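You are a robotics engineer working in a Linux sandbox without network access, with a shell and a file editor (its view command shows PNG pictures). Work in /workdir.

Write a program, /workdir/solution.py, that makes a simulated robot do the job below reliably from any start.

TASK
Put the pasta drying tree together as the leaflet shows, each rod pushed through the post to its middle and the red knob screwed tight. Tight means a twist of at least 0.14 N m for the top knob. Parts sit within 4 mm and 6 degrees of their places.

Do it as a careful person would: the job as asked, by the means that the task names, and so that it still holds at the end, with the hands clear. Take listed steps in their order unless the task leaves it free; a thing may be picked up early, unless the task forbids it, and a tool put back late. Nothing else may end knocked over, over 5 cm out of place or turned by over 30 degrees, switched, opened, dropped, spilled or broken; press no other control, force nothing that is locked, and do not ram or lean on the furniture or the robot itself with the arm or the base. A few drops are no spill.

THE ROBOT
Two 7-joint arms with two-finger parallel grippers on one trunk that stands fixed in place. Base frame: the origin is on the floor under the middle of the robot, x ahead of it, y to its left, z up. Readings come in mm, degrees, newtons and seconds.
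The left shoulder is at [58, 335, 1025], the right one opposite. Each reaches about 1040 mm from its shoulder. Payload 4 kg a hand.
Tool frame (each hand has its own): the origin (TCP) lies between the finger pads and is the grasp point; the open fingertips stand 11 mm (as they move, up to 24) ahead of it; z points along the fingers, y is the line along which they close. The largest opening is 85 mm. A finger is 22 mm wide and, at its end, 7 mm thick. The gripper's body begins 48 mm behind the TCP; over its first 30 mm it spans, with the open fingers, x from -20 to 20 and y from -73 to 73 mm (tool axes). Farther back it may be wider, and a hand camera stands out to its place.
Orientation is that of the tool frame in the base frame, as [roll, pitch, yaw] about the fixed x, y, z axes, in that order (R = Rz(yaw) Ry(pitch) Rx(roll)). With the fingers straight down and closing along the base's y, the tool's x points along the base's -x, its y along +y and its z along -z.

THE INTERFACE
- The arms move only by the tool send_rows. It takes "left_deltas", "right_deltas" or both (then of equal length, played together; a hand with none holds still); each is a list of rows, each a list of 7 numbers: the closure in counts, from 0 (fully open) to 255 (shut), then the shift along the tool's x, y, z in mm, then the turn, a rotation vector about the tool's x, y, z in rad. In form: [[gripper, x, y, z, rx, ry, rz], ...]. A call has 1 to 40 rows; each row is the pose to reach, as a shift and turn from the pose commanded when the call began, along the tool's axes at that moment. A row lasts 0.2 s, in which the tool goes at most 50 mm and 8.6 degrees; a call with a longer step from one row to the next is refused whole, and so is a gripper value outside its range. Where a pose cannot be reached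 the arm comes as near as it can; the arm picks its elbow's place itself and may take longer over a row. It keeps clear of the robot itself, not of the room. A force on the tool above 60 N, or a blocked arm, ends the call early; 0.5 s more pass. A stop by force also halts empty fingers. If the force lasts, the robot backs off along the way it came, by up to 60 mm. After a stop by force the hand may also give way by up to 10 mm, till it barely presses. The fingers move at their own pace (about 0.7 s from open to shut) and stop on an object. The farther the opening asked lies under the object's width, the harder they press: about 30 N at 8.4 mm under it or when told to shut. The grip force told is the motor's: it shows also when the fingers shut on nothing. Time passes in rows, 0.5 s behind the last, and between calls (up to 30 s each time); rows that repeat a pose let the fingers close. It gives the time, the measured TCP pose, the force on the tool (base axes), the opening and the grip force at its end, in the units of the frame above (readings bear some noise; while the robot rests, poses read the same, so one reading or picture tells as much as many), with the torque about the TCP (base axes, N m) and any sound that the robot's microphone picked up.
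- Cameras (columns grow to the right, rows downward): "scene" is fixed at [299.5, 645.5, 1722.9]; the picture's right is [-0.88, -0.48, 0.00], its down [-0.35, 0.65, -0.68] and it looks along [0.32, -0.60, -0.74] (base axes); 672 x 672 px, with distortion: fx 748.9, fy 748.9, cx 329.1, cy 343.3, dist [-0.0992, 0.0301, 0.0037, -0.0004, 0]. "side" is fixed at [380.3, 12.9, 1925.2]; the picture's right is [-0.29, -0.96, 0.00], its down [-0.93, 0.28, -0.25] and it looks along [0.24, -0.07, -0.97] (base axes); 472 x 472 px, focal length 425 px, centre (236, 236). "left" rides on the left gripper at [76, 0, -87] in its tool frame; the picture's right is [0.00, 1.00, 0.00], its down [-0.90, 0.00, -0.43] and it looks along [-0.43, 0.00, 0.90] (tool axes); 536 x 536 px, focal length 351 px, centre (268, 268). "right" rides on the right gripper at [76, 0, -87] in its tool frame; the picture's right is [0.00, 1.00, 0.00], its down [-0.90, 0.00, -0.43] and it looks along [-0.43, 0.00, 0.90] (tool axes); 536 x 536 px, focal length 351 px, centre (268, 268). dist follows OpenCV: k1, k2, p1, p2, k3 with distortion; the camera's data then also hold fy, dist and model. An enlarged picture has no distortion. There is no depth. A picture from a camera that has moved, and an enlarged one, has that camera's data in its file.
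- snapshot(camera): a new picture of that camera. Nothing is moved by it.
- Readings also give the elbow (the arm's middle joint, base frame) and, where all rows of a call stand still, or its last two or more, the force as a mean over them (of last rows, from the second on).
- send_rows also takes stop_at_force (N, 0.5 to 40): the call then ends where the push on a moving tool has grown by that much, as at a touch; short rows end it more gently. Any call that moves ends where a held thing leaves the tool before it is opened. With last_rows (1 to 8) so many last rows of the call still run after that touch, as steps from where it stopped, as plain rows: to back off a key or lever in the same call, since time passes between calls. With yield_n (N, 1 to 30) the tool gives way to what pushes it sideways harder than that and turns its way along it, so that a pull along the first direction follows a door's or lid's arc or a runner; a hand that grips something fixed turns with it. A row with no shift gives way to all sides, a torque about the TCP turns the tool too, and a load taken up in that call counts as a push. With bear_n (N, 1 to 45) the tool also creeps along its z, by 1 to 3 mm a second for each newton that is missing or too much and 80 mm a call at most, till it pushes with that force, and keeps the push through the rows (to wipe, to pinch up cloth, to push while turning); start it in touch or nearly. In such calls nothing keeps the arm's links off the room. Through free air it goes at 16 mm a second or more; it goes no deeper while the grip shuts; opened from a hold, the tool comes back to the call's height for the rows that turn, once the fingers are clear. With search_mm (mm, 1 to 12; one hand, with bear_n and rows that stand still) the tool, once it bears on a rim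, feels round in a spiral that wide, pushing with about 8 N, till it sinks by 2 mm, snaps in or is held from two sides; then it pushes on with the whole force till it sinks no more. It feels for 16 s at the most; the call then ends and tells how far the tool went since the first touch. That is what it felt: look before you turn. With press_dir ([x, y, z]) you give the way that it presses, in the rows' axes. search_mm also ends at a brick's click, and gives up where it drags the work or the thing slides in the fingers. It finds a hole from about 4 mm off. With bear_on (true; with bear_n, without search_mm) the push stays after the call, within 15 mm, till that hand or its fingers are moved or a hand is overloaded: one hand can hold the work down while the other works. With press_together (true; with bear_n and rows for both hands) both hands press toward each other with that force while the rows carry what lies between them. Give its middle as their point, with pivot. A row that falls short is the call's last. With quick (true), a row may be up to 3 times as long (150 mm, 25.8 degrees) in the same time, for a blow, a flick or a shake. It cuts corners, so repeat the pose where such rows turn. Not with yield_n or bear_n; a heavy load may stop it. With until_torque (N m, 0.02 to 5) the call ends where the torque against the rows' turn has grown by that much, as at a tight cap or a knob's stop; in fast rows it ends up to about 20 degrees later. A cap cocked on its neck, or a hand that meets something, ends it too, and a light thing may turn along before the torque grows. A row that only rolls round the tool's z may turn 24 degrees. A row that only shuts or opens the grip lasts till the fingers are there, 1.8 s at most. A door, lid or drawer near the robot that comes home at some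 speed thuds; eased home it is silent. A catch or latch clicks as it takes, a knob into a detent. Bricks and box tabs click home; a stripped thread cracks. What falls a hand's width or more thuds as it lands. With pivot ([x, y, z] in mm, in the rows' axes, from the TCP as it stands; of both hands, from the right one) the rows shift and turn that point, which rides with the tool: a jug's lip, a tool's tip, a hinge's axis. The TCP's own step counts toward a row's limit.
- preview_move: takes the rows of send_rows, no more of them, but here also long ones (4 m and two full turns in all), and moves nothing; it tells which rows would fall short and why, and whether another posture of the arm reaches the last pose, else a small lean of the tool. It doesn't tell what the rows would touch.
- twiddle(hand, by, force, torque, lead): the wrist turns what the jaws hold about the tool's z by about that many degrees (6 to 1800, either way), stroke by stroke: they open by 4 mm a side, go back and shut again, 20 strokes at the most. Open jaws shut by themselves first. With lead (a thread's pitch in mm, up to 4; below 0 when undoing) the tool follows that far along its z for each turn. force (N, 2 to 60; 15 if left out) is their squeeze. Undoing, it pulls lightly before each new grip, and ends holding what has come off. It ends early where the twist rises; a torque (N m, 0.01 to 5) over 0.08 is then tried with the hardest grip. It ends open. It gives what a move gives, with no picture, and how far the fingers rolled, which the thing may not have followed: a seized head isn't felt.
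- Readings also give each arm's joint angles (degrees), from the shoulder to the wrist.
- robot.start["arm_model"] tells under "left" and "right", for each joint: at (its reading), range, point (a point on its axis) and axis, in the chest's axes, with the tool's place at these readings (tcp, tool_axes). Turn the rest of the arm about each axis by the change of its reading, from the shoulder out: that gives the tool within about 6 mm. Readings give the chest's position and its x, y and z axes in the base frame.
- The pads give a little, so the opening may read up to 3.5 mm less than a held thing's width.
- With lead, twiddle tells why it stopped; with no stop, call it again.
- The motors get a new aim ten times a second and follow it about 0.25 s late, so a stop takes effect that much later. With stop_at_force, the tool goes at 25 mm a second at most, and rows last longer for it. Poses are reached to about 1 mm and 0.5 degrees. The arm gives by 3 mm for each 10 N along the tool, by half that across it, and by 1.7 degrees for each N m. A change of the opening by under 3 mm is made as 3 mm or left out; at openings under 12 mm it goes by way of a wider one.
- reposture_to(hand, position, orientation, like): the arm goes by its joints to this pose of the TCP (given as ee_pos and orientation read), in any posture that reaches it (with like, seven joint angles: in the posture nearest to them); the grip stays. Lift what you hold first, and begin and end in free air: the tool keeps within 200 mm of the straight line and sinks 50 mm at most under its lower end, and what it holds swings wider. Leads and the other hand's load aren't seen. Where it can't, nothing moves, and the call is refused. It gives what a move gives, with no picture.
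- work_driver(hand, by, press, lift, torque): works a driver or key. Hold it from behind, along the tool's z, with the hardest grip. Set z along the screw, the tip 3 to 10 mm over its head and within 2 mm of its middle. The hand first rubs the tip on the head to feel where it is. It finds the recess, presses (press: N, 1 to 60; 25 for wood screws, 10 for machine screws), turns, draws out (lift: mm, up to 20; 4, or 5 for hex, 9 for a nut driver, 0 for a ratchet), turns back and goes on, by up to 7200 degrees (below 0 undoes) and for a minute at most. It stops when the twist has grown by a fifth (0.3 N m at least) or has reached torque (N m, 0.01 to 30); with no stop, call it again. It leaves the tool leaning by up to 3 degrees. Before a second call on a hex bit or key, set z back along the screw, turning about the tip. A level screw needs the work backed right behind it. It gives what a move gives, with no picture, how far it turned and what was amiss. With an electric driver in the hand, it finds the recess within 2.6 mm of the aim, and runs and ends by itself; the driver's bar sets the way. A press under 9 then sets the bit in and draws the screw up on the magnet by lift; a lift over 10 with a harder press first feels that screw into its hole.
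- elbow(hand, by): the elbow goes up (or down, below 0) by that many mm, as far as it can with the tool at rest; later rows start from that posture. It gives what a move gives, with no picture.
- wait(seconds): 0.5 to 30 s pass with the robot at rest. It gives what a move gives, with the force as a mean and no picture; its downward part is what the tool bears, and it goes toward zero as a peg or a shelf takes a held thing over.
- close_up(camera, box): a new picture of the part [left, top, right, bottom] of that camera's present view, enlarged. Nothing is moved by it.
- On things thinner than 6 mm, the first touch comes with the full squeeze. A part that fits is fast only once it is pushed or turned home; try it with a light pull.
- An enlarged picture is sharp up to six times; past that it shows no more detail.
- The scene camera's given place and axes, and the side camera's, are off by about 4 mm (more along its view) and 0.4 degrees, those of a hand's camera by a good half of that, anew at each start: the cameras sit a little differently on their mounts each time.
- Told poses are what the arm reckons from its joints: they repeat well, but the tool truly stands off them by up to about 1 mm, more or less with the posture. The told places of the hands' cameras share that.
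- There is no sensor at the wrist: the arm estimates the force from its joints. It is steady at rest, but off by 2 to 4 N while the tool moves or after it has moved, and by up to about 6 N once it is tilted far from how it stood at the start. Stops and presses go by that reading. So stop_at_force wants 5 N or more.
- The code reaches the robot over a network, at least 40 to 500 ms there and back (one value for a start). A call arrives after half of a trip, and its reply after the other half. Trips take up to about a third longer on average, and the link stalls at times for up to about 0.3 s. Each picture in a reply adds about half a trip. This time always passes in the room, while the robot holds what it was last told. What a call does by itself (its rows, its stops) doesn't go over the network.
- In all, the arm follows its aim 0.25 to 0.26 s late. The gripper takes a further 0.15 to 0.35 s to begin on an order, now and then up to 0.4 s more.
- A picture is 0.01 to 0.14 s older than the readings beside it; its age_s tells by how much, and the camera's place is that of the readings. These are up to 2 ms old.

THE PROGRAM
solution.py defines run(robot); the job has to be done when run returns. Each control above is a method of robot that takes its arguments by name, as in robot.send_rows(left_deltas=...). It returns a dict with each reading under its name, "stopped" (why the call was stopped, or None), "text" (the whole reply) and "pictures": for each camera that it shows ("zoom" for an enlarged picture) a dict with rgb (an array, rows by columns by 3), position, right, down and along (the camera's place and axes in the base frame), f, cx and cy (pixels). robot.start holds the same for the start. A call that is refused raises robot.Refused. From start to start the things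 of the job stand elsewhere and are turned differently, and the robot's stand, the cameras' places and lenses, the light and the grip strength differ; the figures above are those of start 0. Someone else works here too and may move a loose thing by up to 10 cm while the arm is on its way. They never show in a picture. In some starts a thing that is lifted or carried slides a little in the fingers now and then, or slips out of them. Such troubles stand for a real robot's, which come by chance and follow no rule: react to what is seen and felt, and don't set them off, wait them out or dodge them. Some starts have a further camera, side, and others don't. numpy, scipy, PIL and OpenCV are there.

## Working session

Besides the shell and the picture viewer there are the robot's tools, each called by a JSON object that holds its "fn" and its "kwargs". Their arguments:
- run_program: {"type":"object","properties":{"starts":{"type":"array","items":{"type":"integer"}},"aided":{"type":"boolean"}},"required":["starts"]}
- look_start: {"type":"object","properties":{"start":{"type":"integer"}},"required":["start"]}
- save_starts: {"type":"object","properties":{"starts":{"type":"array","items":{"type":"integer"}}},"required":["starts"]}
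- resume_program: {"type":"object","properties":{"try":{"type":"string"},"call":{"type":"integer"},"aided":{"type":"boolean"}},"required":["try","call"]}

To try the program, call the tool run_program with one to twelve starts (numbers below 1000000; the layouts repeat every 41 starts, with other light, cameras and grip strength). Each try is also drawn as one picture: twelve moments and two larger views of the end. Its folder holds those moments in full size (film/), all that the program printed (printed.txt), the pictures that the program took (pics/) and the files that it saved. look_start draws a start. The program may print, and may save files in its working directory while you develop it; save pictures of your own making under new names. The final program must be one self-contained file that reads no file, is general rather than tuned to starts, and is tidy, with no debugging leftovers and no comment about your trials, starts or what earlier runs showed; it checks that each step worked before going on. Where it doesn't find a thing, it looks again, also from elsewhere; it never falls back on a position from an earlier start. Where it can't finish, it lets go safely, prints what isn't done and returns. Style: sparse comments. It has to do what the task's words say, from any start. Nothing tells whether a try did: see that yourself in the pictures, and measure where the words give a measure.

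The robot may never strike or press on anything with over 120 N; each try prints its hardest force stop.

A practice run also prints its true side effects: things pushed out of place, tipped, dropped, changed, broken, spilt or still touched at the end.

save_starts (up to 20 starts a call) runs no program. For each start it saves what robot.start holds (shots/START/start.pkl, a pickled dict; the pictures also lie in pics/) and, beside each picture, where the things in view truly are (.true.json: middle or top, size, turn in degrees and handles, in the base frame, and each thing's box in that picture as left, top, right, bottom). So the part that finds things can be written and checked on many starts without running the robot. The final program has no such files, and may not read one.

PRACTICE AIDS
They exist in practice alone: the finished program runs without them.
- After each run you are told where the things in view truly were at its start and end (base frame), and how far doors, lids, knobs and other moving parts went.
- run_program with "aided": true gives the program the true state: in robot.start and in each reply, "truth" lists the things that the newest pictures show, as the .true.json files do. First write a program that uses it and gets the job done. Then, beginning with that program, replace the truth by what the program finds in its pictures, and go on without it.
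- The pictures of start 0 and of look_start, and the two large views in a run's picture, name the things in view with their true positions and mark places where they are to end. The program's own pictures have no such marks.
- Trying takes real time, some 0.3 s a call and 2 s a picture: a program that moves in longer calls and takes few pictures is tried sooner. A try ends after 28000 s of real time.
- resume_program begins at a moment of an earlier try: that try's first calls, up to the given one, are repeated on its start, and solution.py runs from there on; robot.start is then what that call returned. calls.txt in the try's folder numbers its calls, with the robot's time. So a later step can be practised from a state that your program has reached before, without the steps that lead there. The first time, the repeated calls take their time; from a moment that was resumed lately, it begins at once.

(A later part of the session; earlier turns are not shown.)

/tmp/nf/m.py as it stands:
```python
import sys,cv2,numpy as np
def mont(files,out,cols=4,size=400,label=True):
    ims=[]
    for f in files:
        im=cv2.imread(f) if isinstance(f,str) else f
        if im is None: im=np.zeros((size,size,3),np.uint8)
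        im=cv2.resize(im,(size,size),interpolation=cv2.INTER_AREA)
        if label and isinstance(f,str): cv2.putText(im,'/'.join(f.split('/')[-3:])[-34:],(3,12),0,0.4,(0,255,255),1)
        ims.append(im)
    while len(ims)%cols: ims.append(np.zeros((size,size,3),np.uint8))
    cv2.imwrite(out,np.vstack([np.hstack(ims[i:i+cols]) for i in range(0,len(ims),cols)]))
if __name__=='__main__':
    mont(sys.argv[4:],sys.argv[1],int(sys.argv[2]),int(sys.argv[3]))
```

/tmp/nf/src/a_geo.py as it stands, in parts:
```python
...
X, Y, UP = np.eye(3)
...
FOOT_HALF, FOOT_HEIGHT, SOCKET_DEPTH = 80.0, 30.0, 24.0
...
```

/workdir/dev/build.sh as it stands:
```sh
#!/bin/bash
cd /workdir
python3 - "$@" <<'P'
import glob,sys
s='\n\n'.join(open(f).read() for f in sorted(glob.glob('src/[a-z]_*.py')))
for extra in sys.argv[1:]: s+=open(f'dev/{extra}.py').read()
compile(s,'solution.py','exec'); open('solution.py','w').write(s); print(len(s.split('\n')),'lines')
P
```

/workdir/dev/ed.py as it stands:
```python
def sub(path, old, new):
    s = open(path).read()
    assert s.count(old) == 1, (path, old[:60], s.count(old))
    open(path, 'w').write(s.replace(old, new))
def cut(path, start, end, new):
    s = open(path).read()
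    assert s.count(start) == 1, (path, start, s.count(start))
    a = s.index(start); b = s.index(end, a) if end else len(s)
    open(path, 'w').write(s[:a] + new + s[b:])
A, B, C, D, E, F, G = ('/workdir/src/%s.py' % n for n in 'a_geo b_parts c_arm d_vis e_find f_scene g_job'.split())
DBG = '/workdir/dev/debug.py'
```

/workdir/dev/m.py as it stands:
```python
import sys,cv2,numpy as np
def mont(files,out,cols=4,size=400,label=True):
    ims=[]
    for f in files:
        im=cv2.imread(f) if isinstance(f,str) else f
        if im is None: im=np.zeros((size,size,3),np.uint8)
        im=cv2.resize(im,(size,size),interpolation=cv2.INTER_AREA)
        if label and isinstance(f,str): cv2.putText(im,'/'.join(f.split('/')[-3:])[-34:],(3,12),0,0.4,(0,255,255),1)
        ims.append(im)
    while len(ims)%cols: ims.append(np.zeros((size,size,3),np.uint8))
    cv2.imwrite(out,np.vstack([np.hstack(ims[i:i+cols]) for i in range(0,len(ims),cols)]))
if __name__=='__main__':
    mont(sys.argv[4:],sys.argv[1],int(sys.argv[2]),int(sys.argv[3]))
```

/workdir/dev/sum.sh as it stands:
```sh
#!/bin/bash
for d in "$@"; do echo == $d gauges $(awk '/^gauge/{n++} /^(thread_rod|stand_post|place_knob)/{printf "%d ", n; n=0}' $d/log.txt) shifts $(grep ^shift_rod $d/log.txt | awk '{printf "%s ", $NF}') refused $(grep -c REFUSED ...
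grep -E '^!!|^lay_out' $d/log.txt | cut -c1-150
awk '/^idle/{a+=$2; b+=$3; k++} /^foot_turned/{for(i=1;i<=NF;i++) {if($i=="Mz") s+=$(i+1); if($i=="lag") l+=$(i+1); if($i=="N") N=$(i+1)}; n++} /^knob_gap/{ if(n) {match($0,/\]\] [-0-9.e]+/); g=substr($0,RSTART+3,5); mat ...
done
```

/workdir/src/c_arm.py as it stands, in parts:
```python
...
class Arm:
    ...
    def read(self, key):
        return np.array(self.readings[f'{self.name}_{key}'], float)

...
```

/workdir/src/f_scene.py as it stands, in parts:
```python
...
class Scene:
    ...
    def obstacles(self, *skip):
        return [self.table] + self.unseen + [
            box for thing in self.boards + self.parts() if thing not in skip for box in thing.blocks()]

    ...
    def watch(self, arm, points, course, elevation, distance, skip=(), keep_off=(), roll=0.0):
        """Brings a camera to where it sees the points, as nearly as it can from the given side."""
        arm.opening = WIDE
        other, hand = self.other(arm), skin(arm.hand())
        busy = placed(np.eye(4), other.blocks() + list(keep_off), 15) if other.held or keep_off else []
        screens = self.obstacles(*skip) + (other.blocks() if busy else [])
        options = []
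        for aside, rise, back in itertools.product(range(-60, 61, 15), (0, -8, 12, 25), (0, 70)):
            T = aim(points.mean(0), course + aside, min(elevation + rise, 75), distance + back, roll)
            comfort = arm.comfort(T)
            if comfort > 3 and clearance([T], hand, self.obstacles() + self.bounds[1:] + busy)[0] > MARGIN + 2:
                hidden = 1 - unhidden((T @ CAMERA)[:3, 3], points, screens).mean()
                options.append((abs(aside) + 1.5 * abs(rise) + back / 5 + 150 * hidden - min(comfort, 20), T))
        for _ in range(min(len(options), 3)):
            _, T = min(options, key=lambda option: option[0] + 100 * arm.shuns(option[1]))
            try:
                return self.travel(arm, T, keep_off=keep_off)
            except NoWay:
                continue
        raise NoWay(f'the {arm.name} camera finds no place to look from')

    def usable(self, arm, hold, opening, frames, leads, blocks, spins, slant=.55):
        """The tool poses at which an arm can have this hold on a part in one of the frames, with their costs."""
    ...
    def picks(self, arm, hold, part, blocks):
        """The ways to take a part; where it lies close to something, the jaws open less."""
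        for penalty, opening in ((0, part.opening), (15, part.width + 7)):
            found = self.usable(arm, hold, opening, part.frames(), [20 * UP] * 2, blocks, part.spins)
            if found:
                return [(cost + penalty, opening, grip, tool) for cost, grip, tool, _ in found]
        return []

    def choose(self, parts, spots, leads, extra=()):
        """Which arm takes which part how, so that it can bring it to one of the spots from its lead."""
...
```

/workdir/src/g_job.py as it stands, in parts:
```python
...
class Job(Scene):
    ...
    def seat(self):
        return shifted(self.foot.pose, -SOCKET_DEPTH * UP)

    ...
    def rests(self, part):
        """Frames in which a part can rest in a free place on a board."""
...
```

```bash
cd /workdir/dev && cat > t_one.py <<'P'
import sys
src=open('t_moved.py').read()
exec(src.split("    N += 1")[0])
print(part.middle, part.axis, W[0].middle, [b.middle for b in W[1]])
for hold in type(part).holds:
    for arm in job.arms:
        p = job.picks(arm, hold, part, job.obstacles(part))
        pl = job.usable(arm, hold, part.opening, [job.seat()], [(SOCKET_DEPTH + 35) * UP], job.obstacles(part), part.spins)
        if p: print(arm.name, tuple(hold), 'picks', [round(c[0]) for c in p], 'places', len(pl))
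for rest in job.rests(part): print('rest', rest[:3,3], rest[:3,2], job.choose([type(part)(rest)], [job.seat()], [(SOCKET_DEPTH + 35) * UP]) is not None, job.choose([part],[rest],[40*UP]) is not None)
P
for k in 29 157 179 103; do python3 t_one.py post $k $((k+1)); done
```

```text
[775.06  81.23 766.01] [1.  0.1 0. ] [698. -95. 770.] [array([ 678., -394.,  750.]), array([689., 189., 750.])]
left (125, -8, 12.0, 0.0) picks [-21] places 0
left (150, -15, 12.0, 0.0) picks [-28] places 0
left (110, -40, 12.0, 0.0) picks [-29] places 0
right (110, -40, 12.0, 0.0) picks [-27] places 0
left (110, -25, 12.0, 0.0) picks [-31] places 0
right (110, -25, 12.0, 0.0) picks [-19] places 0
left (110, 205, 12.0, 0.0) picks [-31] places 0
right (110, 205, 12.0, 0.0) picks [-19] places 0
left (75, 0, 19, 0.0) picks [-18] places 0
left (40, 0, 19, 0.0) picks [-37] places 0
rest [565.68  91.83 766.  ] [1.   0.02 0.  ] False True
rest [565.42 106.83 766.  ] [1.   0.02 0.  ] False True
[776.64 123.78 766.01] [0.93 0.36 0.  ] [ 729. -111.  770.] [array([ 674., -393.,  750.]), array([695., 207., 750.])]
left (125, -8, 12.0, 0.0) picks [-19] places 0
left (150, -15, 12.0, 0.0) picks [-13] places 0
left (110, -40, 12.0, 0.0) picks [-29] places 0
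right (110, -40, 12.0, 0.0) picks [-25] places 0
left (110, -25, 12.0, 0.0) picks [-31] places 0
right (110, -25, 12.0, 0.0) picks [-13] places 0
left (110, 205, 12.0, 0.0) picks [-31] places 0
right (110, 205, 12.0, 0.0) picks [-13] places 0
left (75, 0, 19, 0.0) picks [-23] places 0
left (40, 0, 19, 0.0) picks [-37] places 0
rest [578.76 101.47 766.  ] [1.   0.09 0.  ] False True
rest [577.45 116.41 766.  ] [1.   0.09 0.  ] False True
[725.14  -3.39 766.01] [ 1.   -0.06  0.  ] [ 650. -146.  770.] [array([674., 111., 750.]), array([ 693., -461.,  750.])]
left (125, -8, 12.0, 0.0) picks [-27] places 0
right (125, -8, 12.0, 0.0) picks [-28] places 0
left (150, -15, 12.0, 0.0) picks [-30] places 0
right (150, -15, 12.0, 0.0) picks [-29] places 0
left (110, -40, 12.0, 0.0) picks [-29] places 0
right (110, -40, 12.0, 0.0) picks [-29] places 0
left (110, -25, 12.0, 0.0) picks [-31] places 0
right (110, -25, 12.0, 0.0) picks [-31] places 0
left (110, 205, 12.0, 0.0) picks [-31] places 0
right (110, 205, 12.0, 0.0) picks [-31] places 0
left (75, 0, 19, 0.0) picks [-28] places 0
right (75, 0, 19, 0.0) picks [-28] places 0
left (40, 0, 19, 0.0) picks [-34] places 0
right (40, 0, 19, 0.0) picks [-34] places 0
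rest [550.68  13.83 766.  ] [1.   0.02 0.  ] False True
rest [550.42  28.83 766.  ] [1.   0.02 0.  ] False True
[814.18 269.84 766.01] [ 0.99 -0.14  0.  ] [711.  64. 770.] [array([726., 348., 750.]), array([ 752.88, -270.34,  750.  ])]
left (125, -8, 12.0, 0.0) picks [-2] places 0
left (150, -15, 12.0, 0.0) picks [-32] places 0
left (110, -25, 12.0, 0.0) picks [-11] places 0
left (110, 205, 12.0, 0.0) picks [-11] places 0
left (75, 0, 19, 0.0) picks [0] places 0
left (40, 0, 19, 0.0) picks [-12] places 0
rest [607.93 244.51 766.  ] [1.   0.07 0.  ] False True
rest [606.89 259.48 766.  ] [1.   0.07 0.  ] False True
```

```bash
cd /workdir/dev && python3 - <<'P'
from ed import *
sub(G, """        options = []
        for rest in self.rests(part):
            sequel = self.choose([type(part)(rest)], spots, leads, extra)
""", """        options, place = [], part.pose
        for rest in list(self.rests(part)):
            part.pose = rest
            sequel = self.choose([part], spots, leads, extra)
            part.pose = place
""")
P
(python3 t_moved.py post 0 400 > /tmp/post.txt 2>&1 &); python3 t_moved.py knob 0 100 > /tmp/rod.txt 2>&1; sleep 25; cat /tmp/post.txt /tmp/rod.txt
```

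```text
186 6 [106. 123. -14.] moved [ 66. -59. -10.] gap [4.] [] the post can't be taken the right way cpu 0
391 11 [ 66. 108. -14.] moved [ 25. -82. -10.] gap [12.] [] the post can't be taken the right way cpu 0
bad 2 of 400
[((0, (115, 0, 12.0, 0.0), 58.0), 214), ((0, (100, 0, 12.0, 0.0), 58.0), 63), ((0, (125, -8, 12.0, 0.0), 58.0), 34), ((0, (115, 0, 12.0, 0.0), 39.0), 25), ((1, (115, 0, 12.0, 0.0), 58.0), 17), ((0, (100, 0, 12.0, 0.0), 39.0), 7), ((1, (100, 0, 12.0, 0.0), 58.0), 7), ((0, (125, -8, 12.0, 0.0), 39.0), 7), ((0, (170, 180, 12.0, 0.0), 39.0), 5), ((1, (125, -8, 12.0, 0.0), 58.0), 5), ((0, (115, 0, 19, 0.0), 39.0), 5), ((0, (75, 0, 19, 0.0), 58.0), 3), ((0, (115, 0, 19, 0.0), 58.0), 3), ((0, (170, 180, 12.0, 0.0), 58.0), 2), ((0, (125, 20, 12.0, 0.0), 39.0), 1)]
bad 0 of 100
[((0, None, None), 85), ((1, None, None), 15)]
```

```bash
cd /workdir/dev && cat debug.py | head -120; python3 t_fake.py 0 0 7 15 16; cd .. && dev/build.sh debug
```

```text
# ---- dev hooks
import time as _t, traceback as _tb, json as _json
np.set_printoptions(precision=1, suppress=True, linewidth=200)
_LOG = open('log.txt', 'w')
_TRUTH = {}
_N = [0]
def log(*a):
    print(*a, file=_LOG, flush=True)
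def _draw(v, parts, tag):
    im = v.rgb[..., ::-1].astype(np.uint8).copy()
    for part in parts:
        if part is not None:
            p, n = v.edges(part, part.pose)
            for u in v.project(apply(part.pose, p)):
                cv2.circle(im, tuple((u * 16).astype(int).tolist()), 12, (0, 255, 0), -1, cv2.LINE_AA, 4)
    _N[0] += 1
    cv2.imwrite(f'v{_N[0]:03d}_{tag}.jpg', im)
def _err(part):
    name, c = {Foot: ('marble foot', -15), Post: ('drilled post', 131), Rod: ('drying rod', 0), Knob: ('top knob', 20)}[type(part)]
    ts = _TRUTH.get(name)
    if not ts: return ''
    return min((apply(part.pose, c * UP) - t['centre'] for t in ts), key=np.linalg.norm)
class _Spy:
    def __init__(s, r): s.r = r; s.start = r.start; s.Refused = r.Refused; s.calls = 0; s.time = 0; s.q = {}
    def __getattr__(s, k):
        f = getattr(s.r, k)
        def g(**kw):
            s.calls += 1
            try: rep = f(**kw)
            except s.Refused as e:
                log('  REFUSED', k, e, kw.get('hand'), s.q.get(kw.get('hand')), np.array(kw.get('like', [])), np.array(kw.get('position', []))); raise
            dt = rep.get('time', s.time) - s.time; s.time = rep.get('time', s.time)
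            if k == 'reposture_to':
                q = np.array(rep[kw['hand'] + '_joint angles']); dq = np.abs(q - s.q.get(kw['hand'], q)).max()
                s.note = f'dq {dq:.0f} dt {dt:.1f} miss {np.abs(q - kw["like"]).max():.0f}'
            for h in ('left', 'right'):
                if h + '_joint angles' in rep: s.q[h] = np.array(rep[h + '_joint angles'])
            if rep.get('truth'):
                _TRUTH.clear()
                for t in rep['truth']: _TRUTH.setdefault(t['name'], []).append(t)
            if k == 'preview_move':
                if 'fall short' in rep['text']: log('  preview', s.calls, rep['text'][:200].replace('\n', ' '))
            else:
                extra = [l for l in rep['text'].split('\n') if l and not l.startswith(('time', 'left_', 'right_', 'chest', 'left joints', 'right joints'))] if k not in ('snapshot', 'close_up') else []
                h = kw.get('hand') or ('left' if 'left_deltas' in kw else 'right')
                if extra or k == 'reposture_to' or 'until_torque' in kw or 'stop_at_force' in kw:
                    log(f'  {s.calls} {k[:4]} {h[0]}', rep.get(h + '_ee_pos'), 'F', rep.get(h + '_wrist_force'), 'M', rep.get(h + '_ft_torque'), rep.get(h + '_finger_gap'), np.round(rep.get(h + '_joint angles', [])).astype(int), ' '.join(extra)[:160], s.note if k == 'reposture_to' else '')
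            return rep
        return g
_views = []
def _wrap(cls, name, after=None):
    f = getattr(cls, name)
    def g(self, *a, **k):
        t0 = _t.process_time(); n = len(_views)
        try: r = f(self, *a, **k)
        except Trouble as e:
            log(f'!! {name} call {self.robot.calls} t={self.robot.time}: {e}')
            if after and name in ('gauge', 'grasp', 'measure_rods', 'knob_gap'): after(self, None, _views[n:], *a)
            raise
        except Exception:
            log(_tb.format_exc()); raise
        if name != 'travel': log(f'{name} call {self.robot.calls} t={self.robot.time} cpu {_t.process_time() - t0:.1f}', after(self, r, _views[n:], *a) if after else '')
        return r
    setattr(cls, name, g)
_look = Scene.look
def look(self, *a, **k):
    v = _look(self, *a, **k); _views.append(v)
    if len(_views) > 20: _views[-21] = None
    if len(_views) > 6 and _views[-7]: _views[-7].slopes = {}
    return v
Scene.look = look
_pol = polish
_SH = [None]
def polish(*a, **k):
    _SH[0] = r = _pol(*a, **k); return r
def _sh(): return np.round(100 * _SH[0]).astype(int).tolist()
import pickle as _pk
def _light(v):
    return dict(png=cv2.imencode('.png', v.rgb.astype(np.uint8))[1], lens=v.lens, camera=v.camera, tool=v.tool, name=v.arm.name,
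                screens=[(getattr(t, 'name', ''), id(t), b) for t, b in v.screens])
def _dump(tag, vs, parts, **k):
    _pk.dump(dict(views=[_light(v) for v in vs], parts=[(type(p).__name__, id(p), p.pose) for p in parts], truth=dict(_TRUTH), **k),
             open(f'd{_N[0]:03d}_{tag}.pkl', 'wb'))
def _unmoved(self, r, vs, arm, pts):
    for v in vs: _draw(v, [self.post, arm.held], 'unmoved')
    return f'{r} {_sh()} base {_err(self.post)} held {_err(arm.held)}'
def _gauge(self, r, vs, arm, base, pts):
    _dump('gauge', vs, [base, arm.held], prior=arm.pose @ self._grip, tool=arm.pose)
    for v in vs: _draw(v, [base, arm.held], 'gauge')
    return f'{_sh()} base {_err(base)} held {_err(arm.held)} grip {twist_between(self._grip, arm.grip)} basetilt {tilt(base.pose):.1f}'
def _grasp(self, r, vs, plan):
    self._grip = plan.grip
    for v in vs: _draw(v, [plan.part], 'grasp')
    return f'{_sh()} {_err(plan.part)} gap {plan.arm.gap}'
def _plan(self, p, vs, *a):
    return p and f'{p.arm.name} {p.hold} cost {p.cost:.0f} at {p.part.middle} pick {bearing(p.pick[:3,2]):.0f}/{np.degrees(-np.arcsin(.9999*p.pick[2,2])):.0f} place {bearing(p.place[:3,2]):.0f}/{np.degrees(-np.arcsin(p.place[2,2])):.0f} roll {np.degrees(np.arcsin(p.place[2,1])):.0f}'
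def _ident(self, r, vs, views):
    for v in views: _draw(v, self.parts() + self.boards, 'survey')
    for v in vs: _draw(v, [self.knob], 'knob')
    return f'{bool(r)} foot {self.foot.middle} {bearing(self.foot.pose[:3,0]):.0f} post {self.post and self.post.middle} standing {self.standing} loose {len(self.loose)} odd {[r.middle for r in self.loose if abs(r.middle[2]-769)>.1]} fitted {len(self.fitted)} knob {self.knob and (self.knob.middle, round(tilt(self.knob.pose)), _err(self.knob))}'
def _meas(self, r, vs, arm, idx, *a):
    idx = [i for i in idx if i < len(self.fitted)]
    _dump('rods', vs, [self.post] + [self.fitted[i] for i in idx], idx=idx)
    for v in vs: _draw(v, [self.post] + [self.fitted[i] for i in idx], 'rods')
    return f'{_sh()} {np.array(self.offsets)} {[_err(self.fitted[i]) for i in idx]}'
def _gap(self, r, vs, arm):
    for v in vs: _draw(v, [self.post, self.knob], 'gap')
    return f'{_sh()} {r} {[(t["centre"], t["yaw"]) for t in _TRUTH.get("top knob", []) + _TRUTH.get("drilled post", [])]}'
def _watch(self, r, vs, arm, pts, course, *a):
    z = (arm.pose @ CAMERA)[:3, 2]
    return f'{arm.name} wanted {course:.0f} got {bearing(z):.0f}/{-np.degrees(np.arcsin(z[2])) - 11:.0f} q {np.round(arm.read("joint angles")).astype(int)}'
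_wrap(Job, 'gauge', _gauge); _wrap(Scene, 'grasp', _grasp); _wrap(Job, 'plan_for', _plan); _wrap(Job, 'identify', _ident)
_wrap(Job, 'unmoved', _unmoved); _wrap(Job, 'measure_rods', _meas); _wrap(Job, 'knob_gap', _gap); _wrap(Scene, 'watch', _watch)
_wrap(Job, 'widest_stroke', lambda s, r, v: (r[0].name, *r[1:]))
for _n in ('prepare', 'stand_post', 'thread_rod', 'place_knob', 'screw_knob', 'lay_out', 'let_go', 'check_rods'): _wrap(Job, _n)
def _quiet(name):
    f = getattr(Scene, name)
    def g(self, arm, *a, **k):
0 [676. -66.] 89 t 695 cpu 11 {'bend': 111, 'preview': 65, 'nomove': 2, 'rows': 175, 'short': 0} []
7 [719.  58.] 56 t 724 cpu 15 {'bend': 111, 'preview': 71, 'nomove': 3, 'rows': 189, 'short': 0} []
15 [654. -17.] 86 t 756 cpu 24 {'bend': 120, 'preview': 71, 'nomove': 2, 'rows': 186, 'short': 0} []
16 [700.  48.] 75 t 691 cpu 11 {'bend': 108, 'preview': 63, 'nomove': 2, 'rows': 178, 'short': 0} []
2085 lines
```

{"fn": "run_program", "kwargs": {"starts": [57,48], "aided": true}}

```text
start 57: the program ran to its end; ended at 2271 s after 1303 calls; force stops 0; side effects: none; picture: runs/031_start57/film.png
truly, at the start (base frame, mm): marble foot middle [700.0, 48.0, 755.0], turned 75.0 degrees; drilled post middle [679.0, 220.0, 766.0], turned -99.0 degrees; drying rod middle [710.0, 421.0, 769.0], turned -99.0 degrees; drying rod middle [703.0, 377.0, 769.0], turned -99.0 degrees; drying rod middle [696.0, 332.0, 769.0], turned -99.0 degrees; drying rod middle [688.0, 288.0, 769.0], turned -99.0 degrees; drying rod middle [698.0, -344.0, 769.0], turned -92.0 degrees; drying rod middle [699.0, -299.0, 769.0], turned -92.0 degrees; drying rod middle [700.0, -254.0, 769.0], turned -92.0 degrees; drying rod middle [702.0, -209.0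, 769.0], turned -92.0 degrees; top knob middle [638.0, -128.0, 770.0], turned 39.0 degrees; rod board middle [701.0, -239.0, 755.0], turned -92.0 degrees; post board middle [693.0, 317.0, 755.0], turned -99.0 degrees
truly, at the end (base frame, mm): marble foot middle [700.0, 48.0, 755.0], turned 75.0 degrees; drilled post middle [701.0, 48.0, 877.0], turned -105.0 degrees; drying rod middle [700.0, 48.0, 850.0], turned -106.0 degrees; drying rod middle [699.0, 48.0, 970.0], turned -105.0 degrees; drying rod middle [701.0, 48.0, 930.0], turned -105.0 degrees; drying rod middle [699.0, 48.0, 890.0], turned -105.0 degrees; drying rod middle [700.0, 47.0, 950.0], turned -15.0 degrees; drying rod middle [700.0, 47.0, 910.0], turned -16.0 degrees; drying rod middle [700.0, 47.0, 870.0], turned -15.0 degrees; drying rod middle [700.0, 48.0, 830.0], turned -17.0 degrees; top knob middle [701.0, 48.0, 1016.0], turned 32.0 degrees; post board middle [693.0, 317.0, 755.0], turned -99.0 degrees
check the rods: the rods don't all stay at their middles
check the rods: the rods don't all stay at their middles
check the rods: the rods don't all stay at their middles
check the rods: the rods don't all stay at their middles
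check the rods: the rods don't all stay at their middles
check the rods: the rods don't all stay at their middles
check the rods: the rods don't all stay at their middles
Not done: check the rods, clear the hands
time 2270.2 calls 1303 cpu 94 MB 373

start 48: the program ran to its end; ended at 1237 s after 632 calls; force stops 0; side effects: none; picture: runs/031_start48/film.png
truly, at the start (base frame, mm): marble foot middle [719.0, 58.0, 755.0], turned -34.0 degrees; drilled post middle [688.0, 245.0, 766.0], turned -88.0 degrees; drying rod middle [680.0, 448.0, 769.0], turned -88.0 degrees; drying rod middle [682.0, 403.0, 769.0], turned -88.0 degrees; drying rod middle [683.0, 358.0, 769.0], turned -88.0 degrees; drying rod middle [685.0, 313.0, 769.0], turned -88.0 degrees; drying rod middle [698.0, -354.0, 769.0], turned -82.0 degrees; drying rod middle [691.0, -310.0, 769.0], turned -82.0 degrees; drying rod middle [685.0, -265.0, 769.0], turned -82.0 degrees; drying rod middle [678.0, -221.0, 769.0], turned -82.0 degrees; top knob middle [772.0, -72.0, 758.0], turned -149.0 degrees; rod board middle [683.0, -250.0, 755.0], turned -82.0 degrees; post board middle [684.0, 343.0, 755.0], turned -88.0 degrees
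truly, at the end (base frame, mm): marble foot middle [719.0, 57.0, 755.0], turned -40.0 degrees; drilled post middle [719.0, 57.0, 877.0], turned -131.0 degrees; drying rod middle [719.0, 57.0, 970.0], turned -129.0 degrees; drying rod middle [719.0, 57.0, 930.0], turned -129.0 degrees; drying rod middle [719.0, 57.0, 890.0], turned -129.0 degrees; drying rod middle [719.0, 57.0, 850.0], turned -130.0 degrees; drying rod middle [719.0, 58.0, 870.0], turned -40.0 degrees; drying rod middle [718.0, 58.0, 950.0], turned -41.0 degrees; drying rod middle [718.0, 56.0, 910.0], turned -41.0 degrees; drying rod middle [718.0, 57.0, 830.0], turned -41.0 degrees; top knob middle [719.0, 57.0, 1016.0], turned -126.0 degrees; post board middle [684.0, 343.0, 755.0], turned -88.0 degrees
The tree is put together.
time 1236.6 calls 632 cpu 57 MB 322
```

```bash
cd /workdir && dev/sum.sh runs/031* | cut -c1-260; grep -E '^(measure_rods|shift_rod|check_rods|screw_knob|!!)' runs/031_start57/log.txt | cut -c1-230 | sed -n '1,45p'; ls runs/031_start57 | grep rods | head -60 | tr '\n' ' '
```

```text
== runs/031_start48 gauges 2 1 1 1 2 1 2 1 1 2 shifts 4 6 0 6 refused 3 footturn 1 blind 0
lay_out call 129 t=285.0 cpu 17.7 
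0.09/0.02 g0.293 y-55.0 | 0.41/0.33 g0.074 y-121.0 | 0.73/0.64 g0.196 y-126.0 | N 38.1 10
== runs/031_start57 gauges 2 1 1 1 1 1 1 1 1 2 shifts 2 3 5 6 2 2 2 2 6 2 6 6 2 6 2 2 6 2 6 2 6 2 6 2 2 2 2 2 2 2 2 2 2 2 6 2 6 2 2 6 2 6 refused 1 footturn 0 blind 0
!! check_rods call 611 t=1143.1: the rods don't all stay at their middles
!! check_rods call 728 t=1330.2: the rods don't all stay at their middles
!! check_rods call 842 t=1512.0: the rods don't all stay at their middles
!! check_rods call 951 t=1693.0: the rods don't all stay at their middles
!! check_rods call 1047 t=1846.9: the rods don't all stay at their middles
!! check_rods call 1155 t=2020.7: the rods don't all stay at their middles
!! check_rods call 1297 t=2256.1: the rods don't all stay at their middles
0.12/0.05 g0.218 y93.0 | 0.25/0.27 g0.005 y31.0 | 0.44/0.45 g-0.04 y31.0 | N 28.0 10
measure_rods call 117 t=238.9 cpu 0.1 [[97]] [-0.5] [array([-0.2,  0.1,  0.6])]
measure_rods call 141 t=282.8 cpu 0.1 [[71]] [-0.5 -0.5] [array([-0.5, -0.3,  0.8])]
measure_rods call 167 t=331.3 cpu 0.1 [[94]] [-0.5 -0.5 -1.2] [array([-1.1,  0.1,  0.5])]
measure_rods call 191 t=378.2 cpu 0.1 [[79]] [-0.5 -0.5 -1.2  1.6] [array([-0.6, -0.2,  0.9])]
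measure_rods call 219 t=430.7 cpu 0.1 [[89]] [-0.5 -0.5 -1.2  1.6 -0.8] [array([-0.5,  0.3,  0.7])]
measure_rods call 244 t=478.2 cpu 0.1 [[89]] [-0.5 -0.5 -1.2  1.6 -0.8  0.7] [array([ 0.5, -0.4,  1.1])]
measure_rods call 270 t=529.2 cpu 0.1 [[93]] [-0.5 -0.5 -1.2  1.6 -0.8  0.7 -0.6] [array([ 0.3, -0.6,  0.5])]
measure_rods call 294 t=573.4 cpu 0.1 [[89]] [-0.5 -0.5 -1.2  1.6 -0.8  0.7 -0.6  0.4] [array([0.5, 0. , 1. ])]
screw_knob call 498 t=960.6 cpu 2.7 
measure_rods call 507 t=979.5 cpu 0.2 [[93]] [-0.4 -0.5 -7.2  1.6 -0.5  0.7 -3.   0.4] [array([-0.3,  0.4,  0.7]), array([1.6, 6.8, 0.6]), array([-0.4,  0.3,  0.6]), array([-0.7,  0.5,  0.4])]
measure_rods call 510 t=982.3 cpu 0.2 [[97]] [-0.4 -0.9 -7.2  2.5 -0.5  2.6 -3.   0.8] [array([ 0.4, -0.8,  0.9]), array([0.5, 0.2, 0.4]), array([-0.7, -0.1,  0.6]), array([ 0.1, -0.4,  0.6])]
shift_rod call 519 t=996.4 cpu 0.3 2
shift_rod call 533 t=1020.0 cpu 0.4 3
shift_rod call 549 t=1050.4 cpu 0.4 5
shift_rod call 561 t=1073.3 cpu 0.4 6
measure_rods call 567 t=1083.9 cpu 0.2 [[82]] [-0.9 -0.9  5.6  0.3 -1.  -0.4 -0.6  0.8] [array([-0.4,  0.5,  0.9]), array([-0.5,  0.1,  0.7]), array([-0.5,  0.3,  0.7]), array([-0.5, -0.3,  0.5])]
measure_rods call 572 t=1092.1 cpu 0.2 [[100]] [-0.9 -0.7  5.6  0.4 -1.  -0.7 -0.6  0.7] [array([ 0.7, -0.3,  0.9]), array([ 0.8, -0.3,  0.6]), array([-0.1,  0.5,  0.8]), array([ 0.3, -0.7,  0.9])]
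shift_rod call 581 t=1106.6 cpu 0.3 2
measure_rods call 584 t=1108.0 cpu 0.3 [[84]] [-0.9 -0.7 -6.9  0.4  0.8 -0.7 -0.5  0.7] [array([-0.5,  0.4,  0.7]), array([0.8, 8.2, 0.6]), array([-0.9, -1.4,  0.4]), array([-0.8, -0.2,  0.3])]
measure_rods call 587 t=1111.5 cpu 0.2 [[97]] [-0.9 -1.5 -6.9  0.8  0.8 -0.7 -0.5  0.6] [array([ 1.2, -1.3,  1.3]), array([ 0.4, -0.1,  0.6]), array([-0.3,  0.4,  0.8]), array([ 0.3, -0.7,  0.9])]
shift_rod call 596 t=1125.1 cpu 0.3 2
measure_rods call 599 t=1126.3 cpu 0.3 [[90]] [-1.  -1.5  7.6  0.8 -0.8 -0.7 -0.5  0.6] [array([-0.3,  0.4,  0.6]), array([-0.9,  0.1,  0.5]), array([-0.6,  0.1,  0.5]), array([-0.7, -0.3,  0.3])]
measure_rods call 602 t=1129.0 cpu 0.2 [[97]] [-1.  -0.6  7.6  0.5 -0.8 -0.7 -0.5  0.5] [array([ 0.6, -0.1,  0.9]), array([ 0.6, -0.6,  0.7]), array([-0.3,  0.2,  0.8]), array([ 0.5, -0.6,  0.9])]
shift_rod call 611 t=1143.1 cpu 0.3 2
!! check_rods call 611 t=1143.1: the rods don't all stay at their middles
measure_rods call 636 t=1194.6 cpu 0.2 [[84]] [-1.1 -0.6 -5.9  0.5 -0.9 -0.7 -8.5  0.5] [array([-0.5,  0.1,  0.6]), array([0.8, 5.7, 0.5]), array([-0.6, -0.2,  0.4]), array([1.4, 7. , 0.3])]
measure_rods call 639 t=1198.7 cpu 0.2 [[99]] [-1.1 -1.1 -5.9  0.6 -0.9 -0.6 -8.5  0.9] [array([ 0.7, -2.1,  1.3]), array([ 0.4, -0.4,  0.4]), array([-0.5, -0.5,  0.5]), array([-0. , -0.7,  0.9])]
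shift_rod call 648 t=1212.6 cpu 0.3 2
shift_rod call 658 t=1230.7 cpu 0.3 6
measure_rods call 661 t=1232.0 cpu 0.2 [[86]] [-0.9 -1.1  5.8  0.6 -0.8 -0.6  7.1  0.9] [array([-0.4,  0.5,  0.8]), array([-0.5,  0.1,  0.6]), array([-0.5,  0.3,  0.7]), array([-0.5,  0.5,  0.6])]
measure_rods call 665 t=1237.1 cpu 0.2 [[96]] [-0.9 -0.3  5.8  0.5 -0.8 -0.7  7.1  0.6] [array([ 0.4, -0.7,  0.7]), array([ 0.6, -0.3,  0.8]), array([-0.2, -0.5,  0.8]), array([ 0.3, -0.5,  0.9])]
shift_rod call 674 t=1250.8 cpu 0.3 2
shift_rod call 684 t=1267.2 cpu 0.3 6
measure_rods call 687 t=1268.4 cpu 0.2 [[89]] [-0.6 -0.3  0.8  0.5 -0.8 -0.7 -7.9  0.6] [array([-0.4, -0.1,  0.8]), array([-0.6, -0.6,  0.7]), array([-0.6, -0.1,  0.7]), array([1.5, 7.6, 0.5])]
measure_rods call 691 t=1273.7 cpu 0.2 [[94]] [-0.6 -0.1  0.8  0.4 -0.8 -0.7 -7.9  0.5] [array([ 0.1, -0.8,  0.7]), array([ 0.6, -0.3,  0.6]), array([-0.5, -0.8,  0.8]), array([ 0.4, -0.3,  0.8])]
shift_rod call 702 t=1292.0 cpu 0.4 6
measure_rods call 705 t=1293.2 cpu 0.2 [[86]] [-0.8 -0.1 -6.5  0.4 -1.  -0.7  6.6  0.5] [array([-0.3,  0. ,  0.7]), array([1.4, 6.3, 0.6]), array([-0.4, -0.1,  0.6]), array([-1. ,  0.3,  0.4])]
measure_rods call 709 t=1298.3 cpu 0.2 [[97]] [-0.8 -0.4 -6.5  0.5 -1.  -0.8  6.6  0.9] [array([ 0.3, -1.2,  0.9]), array([ 0.5, -0.6,  0.8]), array([-0.3, -1. ,  0.8]), array([-0. , -0.6,  1. ])]
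shift_rod call 718 t=1311.9 cpu 0.3 2
shift_rod call 728 t=1330.2 cpu 0.3 6
!! check_rods call 728 t=1330.2: the rods don't all stay at their middles
measure_rods call 752 t=1378.9 cpu 0.2 [[83]] [-0.7 -0.4  6.4  0.5  0.9 -0.8 -0.   0.9] [array([-0.4, -0.4,  0.7]), array([-1. , -0.4,  0.6]), array([-0.7, -2.2,  0.5]), array([-0.3, -0.4,  0.5])]
measure_rods call 755 t=1383.0 cpu 0.2 [[98]] [-0.7  0.   6.4  0.7  0.9 -0.5 -0.   0.7] [array([-0.1, -0. ,  0.7]), array([0.2, 0.4, 0.7]), array([-0.7,  0.1,  0.9]), array([-0., -0.,  1.])]
shift_rod call 764 t=1396.9 cpu 0.3 2
measure_rods call 767 t=1398.1 cpu 0.2 [[84]] [-0.7  0.  -5.5  0.7  0.9 -0.5 -7.7  0.7] [array([-0.3, -0.1,  0.6]), array([0.6, 5.5, 0.5]), array([-0.9, -1.8,  0.4]), array([1.5, 7.3, 0.4])]
d016_rods.pkl d021_rods.pkl d026_rods.pkl d031_rods.pkl d036_rods.pkl d041_rods.pkl d046_rods.pkl d051_rods.pkl d069_rods.pkl d070_rods.pkl d071_rods.pkl d072_rods.pkl d073_rods.pkl d074_rods.pkl d075_rods.pkl d076_rods.pkl d081_rods.pkl d082_rods.pkl d083_rods.pkl d084_rods.pkl d085_rods.pkl d086_rods.pkl d087_rods.pkl d088_rods.pkl d093_rods.pkl d094_rods.pkl d095_rods.pkl d096_rods.pkl d097_rods.pkl d098_rods.pkl d099_rods.pkl d100_rods.pkl d109_rods.pkl d110_rods.pkl d111_rods.pkl d112_rods.pkl d113_rods.pkl d114_rods.pkl d115_rods.pkl d116_rods.pkl d125_rods.pkl d126_rods.pkl d127_rods.pkl d128_rods.pkl d129_rods.pkl d130_rods.pkl d131_rods.pkl d132_rods.pkl d141_rods.pkl d142_rods.pkl d143_rods.pkl d144_rods.pkl d145_rods.pkl d146_rods.pkl d147_rods.pkl d148_rods.pkl d161_rods.pkl d162_rods.pkl d163_rods.pkl d164_rods.pkl 
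```

```bash
cd /workdir && ls runs/031_start57/v069* runs/031_start57/v071*; cat dev/t_off.py; python3 dev/m.py /tmp/a.png 2 800 runs/031_start57/v069_rods.jpg runs/031_start57/v071_rods.jpg
```

```text
runs/031_start57/v069_gap.jpg
runs/031_start57/v071_rods.jpg
from corpus import *
files = sorted(glob.glob('/workdir/runs/02[6-9]*/d*_rods.pkl'))
def hole(post, i): return post.pose @ frame(HOLES[i] * UP, hole_axis(i))
def old(view, rod, H):
    sweep([view], rod, H, (0, 1.5, .5), (4, 2.5, .25)); slide([view], rod, 30, .4)
    return polish([view], (rod, H, (.5, .2, 2, .4, .5, 0)))[0, 0]
def mk(yaw, tl, lat, reaches, fine=0, ax=5, reset=True):
    def f(view, rod, H):
        sweep([view], rod, H, (0, 1.5, .5), (4, 2.5, .25))
        slide([view], rod, 30, .4)
        if fine: sweep([view], rod, rod.pose, (2, fine, .5))
        if reset: rod.pose = along(H, (rod.middle - H[:3, 3]) @ H[:3, 2])
        return polish([view], (rod, H, (.5, lat, ax, yaw, tl, 0)), reaches=reaches)[0, 0]
    return f
R0, R1 = (2.5, 1.5, 1), (4, 2.5, 1.5, 1)
def multi(starts, reaches, spread, blur=1.0):
    def f(view, rod, H):
        sweep([view], rod, H, (0, 1.5, .5), (4, 2.5, .25))
        slide([view], rod, 30, .4)
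        level = along(H, (rod.middle - H[:3, 3]) @ H[:3, 2]); fits = []
        for s in starts:
            rod.pose = along(level, s)
            sh = polish([view], (rod, H, spread), reaches=reaches)[0, 0]
            fits.append((sweep([view], rod, H, blur=blur), sh, rod.pose))
        _, sh, rod.pose = max(fits, key=lambda f: f[0])
        return sh
    return f
S = (.5, 1, 5, 1, .2, 0)
V = {'a': mk(1, .2, 1, R0, 5), 'b': mk(1, .2, 1, (5, 3, 1.5, 1)), 'm0': multi((0, -4, 4), R0, S), 'm1': multi((0, -4, 4), R1, S), 'm2': multi((0, -3, 3), R1, S), 'm3': multi((0, -4, 4), R1, (.5, 1.5, 5, 1.5, .3, 0))}
res = {k: [] for k in V}; names = []
for f in files:
    d = load(f); post = d['parts'][0]; view = d['views'][0] if d['views'] else None
    tp = d['truth'].get('drilled post')
    if not view or not tp or tp[0]['tilt']: continue
    for i, rod in zip(d['idx'], d['parts'][1:]):
        H = hole(post, i)
        ts = [np.array(t['centre']) for t in d['truth'].get('drying rod', []) if abs(t['centre'][2] - H[2, 3]) < 3]
        if not ts: continue
        true = (ts[0] - tp[0]['centre']) * [1, 1, 0] @ H[:3, 2]
        if abs(true) > 12: continue
        ray = unit(H[:3, 3] - view.eye)
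        names.append((f[14:-9], i, true, np.degrees(np.arcsin(-ray[2])), np.degrees(np.arcsin(abs(ray @ H[:3, 2])))))
        for k, fn in V.items():
            rod.pose = H
            s = fn(view, rod, H)
            res[k].append(((rod.middle - H[:3, 3]) @ H[:3, 2] - true, s))
np.set_printoptions(precision=2, suppress=True, linewidth=200)
print(len(names))
for k in V:
    r = np.array(res[k]); print(f'{k:14s} rms {np.sqrt((r[:, 0] ** 2).mean()):.2f} >1.5: {(abs(r[:, 0]) > 1.5).sum()} >2: {(abs(r[:, 0]) > 2).sum()} max {abs(r[:, 0]).max():.1f} share {r[:, 1].mean():.2f} min {r[:, 1].min():.2f}')
E = np.array([[e for e, s in res[k]] for k in V]).T
for n, e in zip(names, E):
    if abs(e).max() > 1.6: print(n[0], n[1], np.round(n[2:], 0), e)[ WARN:0@0.010] global loadsave.cpp:275 findDecoder imread_('runs/031_start57/v069_rods.jpg'): can't open/read file: check file path/integrity
```

View /tmp/a.png

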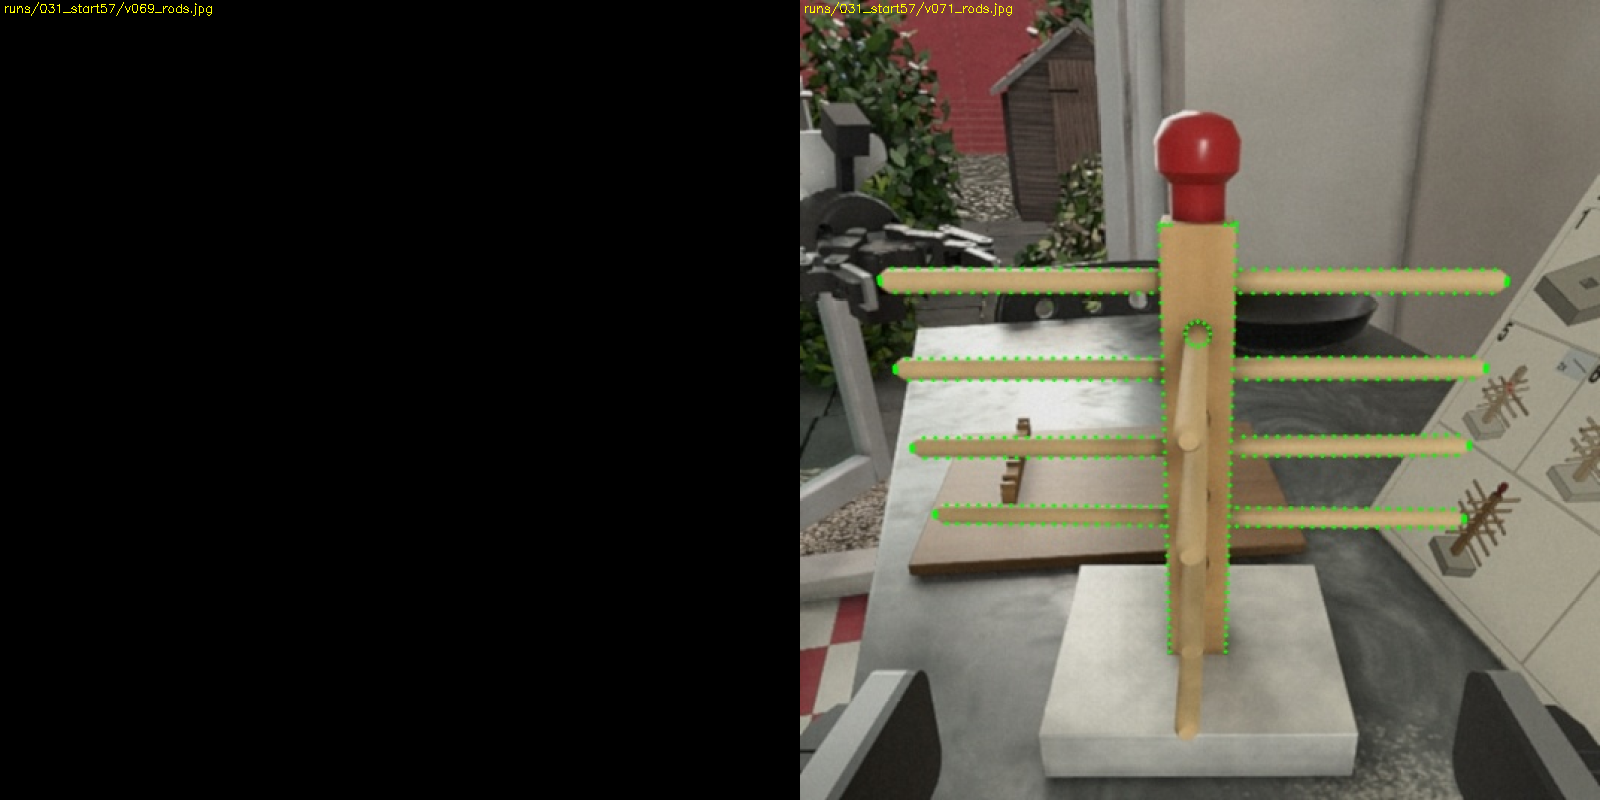

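```bash
cd /workdir && python3 dev/m.py /tmp/a.png 1 1100 runs/031_start57/v070_rods.jpg; cat dev/corpus.py
```

```text
from off import *
import pickle
class Thing: pass
def load(path):
    d = pickle.load(open(path, 'rb'))
    parts = [globals()[k](T) for k, _, T in d['parts']]
    ids = {i: p for (_, i, _), p in zip(d['parts'], parts)}
    vs = []
    for l in d['views']:
        v = View.__new__(View); v.rgb = cv2.imdecode(l['png'], 1).astype(np.float32); v.size = len(v.rgb); v.lens = l['lens']
        v.arm = FA(l['name']); v.tool = l['tool']; v.seat = inv(l['tool']) @ l['camera']; v.slopes = {}
        v.screens = [(ids.get(i, n), b) for n, i, b in l['screens']]; vs.append(v)
    d['views'], d['parts'], d['path'] = vs, parts, path[14:]
    return d
def rod_cases(pattern='024_*'):
    out = []
    for f in sorted(glob.glob(f'/workdir/runs/{pattern}/d*_*.pkl')):
        d = load(f); v = d['views'][0]
        for k, rod in enumerate(d['parts']):
            if not isinstance(rod, Rod): continue
            guess = Rod(d['prior'] if 'prior' in d else rod.pose)
            ts = [np.array(t['centre']) for t in d['truth'].get('drying rod', [])]
            ts = [t for t in ts if np.linalg.norm(np.cross(t - guess.middle, guess.axis)) < 8]
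            if not ts: continue
            rod.pose = along(guess.pose, (ts[0] - guess.middle) @ guess.axis)
            sweep([v], rod, rod.pose, (0, 4, .5), (4, 2, .25))
            out.append((d['path'], v, rod, 'prior' in d))
    return out
def strip_of(v, rod, L=200, A=10):
    run = np.arange(-L, L + 1); line = rod.middle + run[:, None] * rod.axis
    across = np.arange(-A, A + 1)[:, None, None] * unit(np.cross(v.eye - rod.middle, rod.axis))
    return cv2.remap(v.rgb, v.project(line + across).astype(np.float32), None, cv2.INTER_LINEAR), v.sees(rod, line)
if __name__ == '__main__':
    cs = rod_cases(); print(len(cs)); rows = []
    for path, v, rod, held in cs[::3][:32]:
        s, seen = strip_of(v, rod); s = s.astype(np.uint8)[..., ::-1].copy(); s[0, ~seen] = (255, 0, 0); s[:2, [60, 340]] = (0, 255, 0)
        s = cv2.resize(s, None, fx=2, fy=2); cv2.putText(s, path[4:-4], (0, 10), 0, .35, (0, 255, 255)); rows.append(np.pad(s, ((0, 3), (0, 6), (0, 0))))
    rows += [0 * rows[0]] * (len(rows) % 2)
    cv2.imwrite('/tmp/a.png', np.hstack([np.vstack(rows[:len(rows) // 2]), np.vstack(rows[len(rows) // 2:])]))
```

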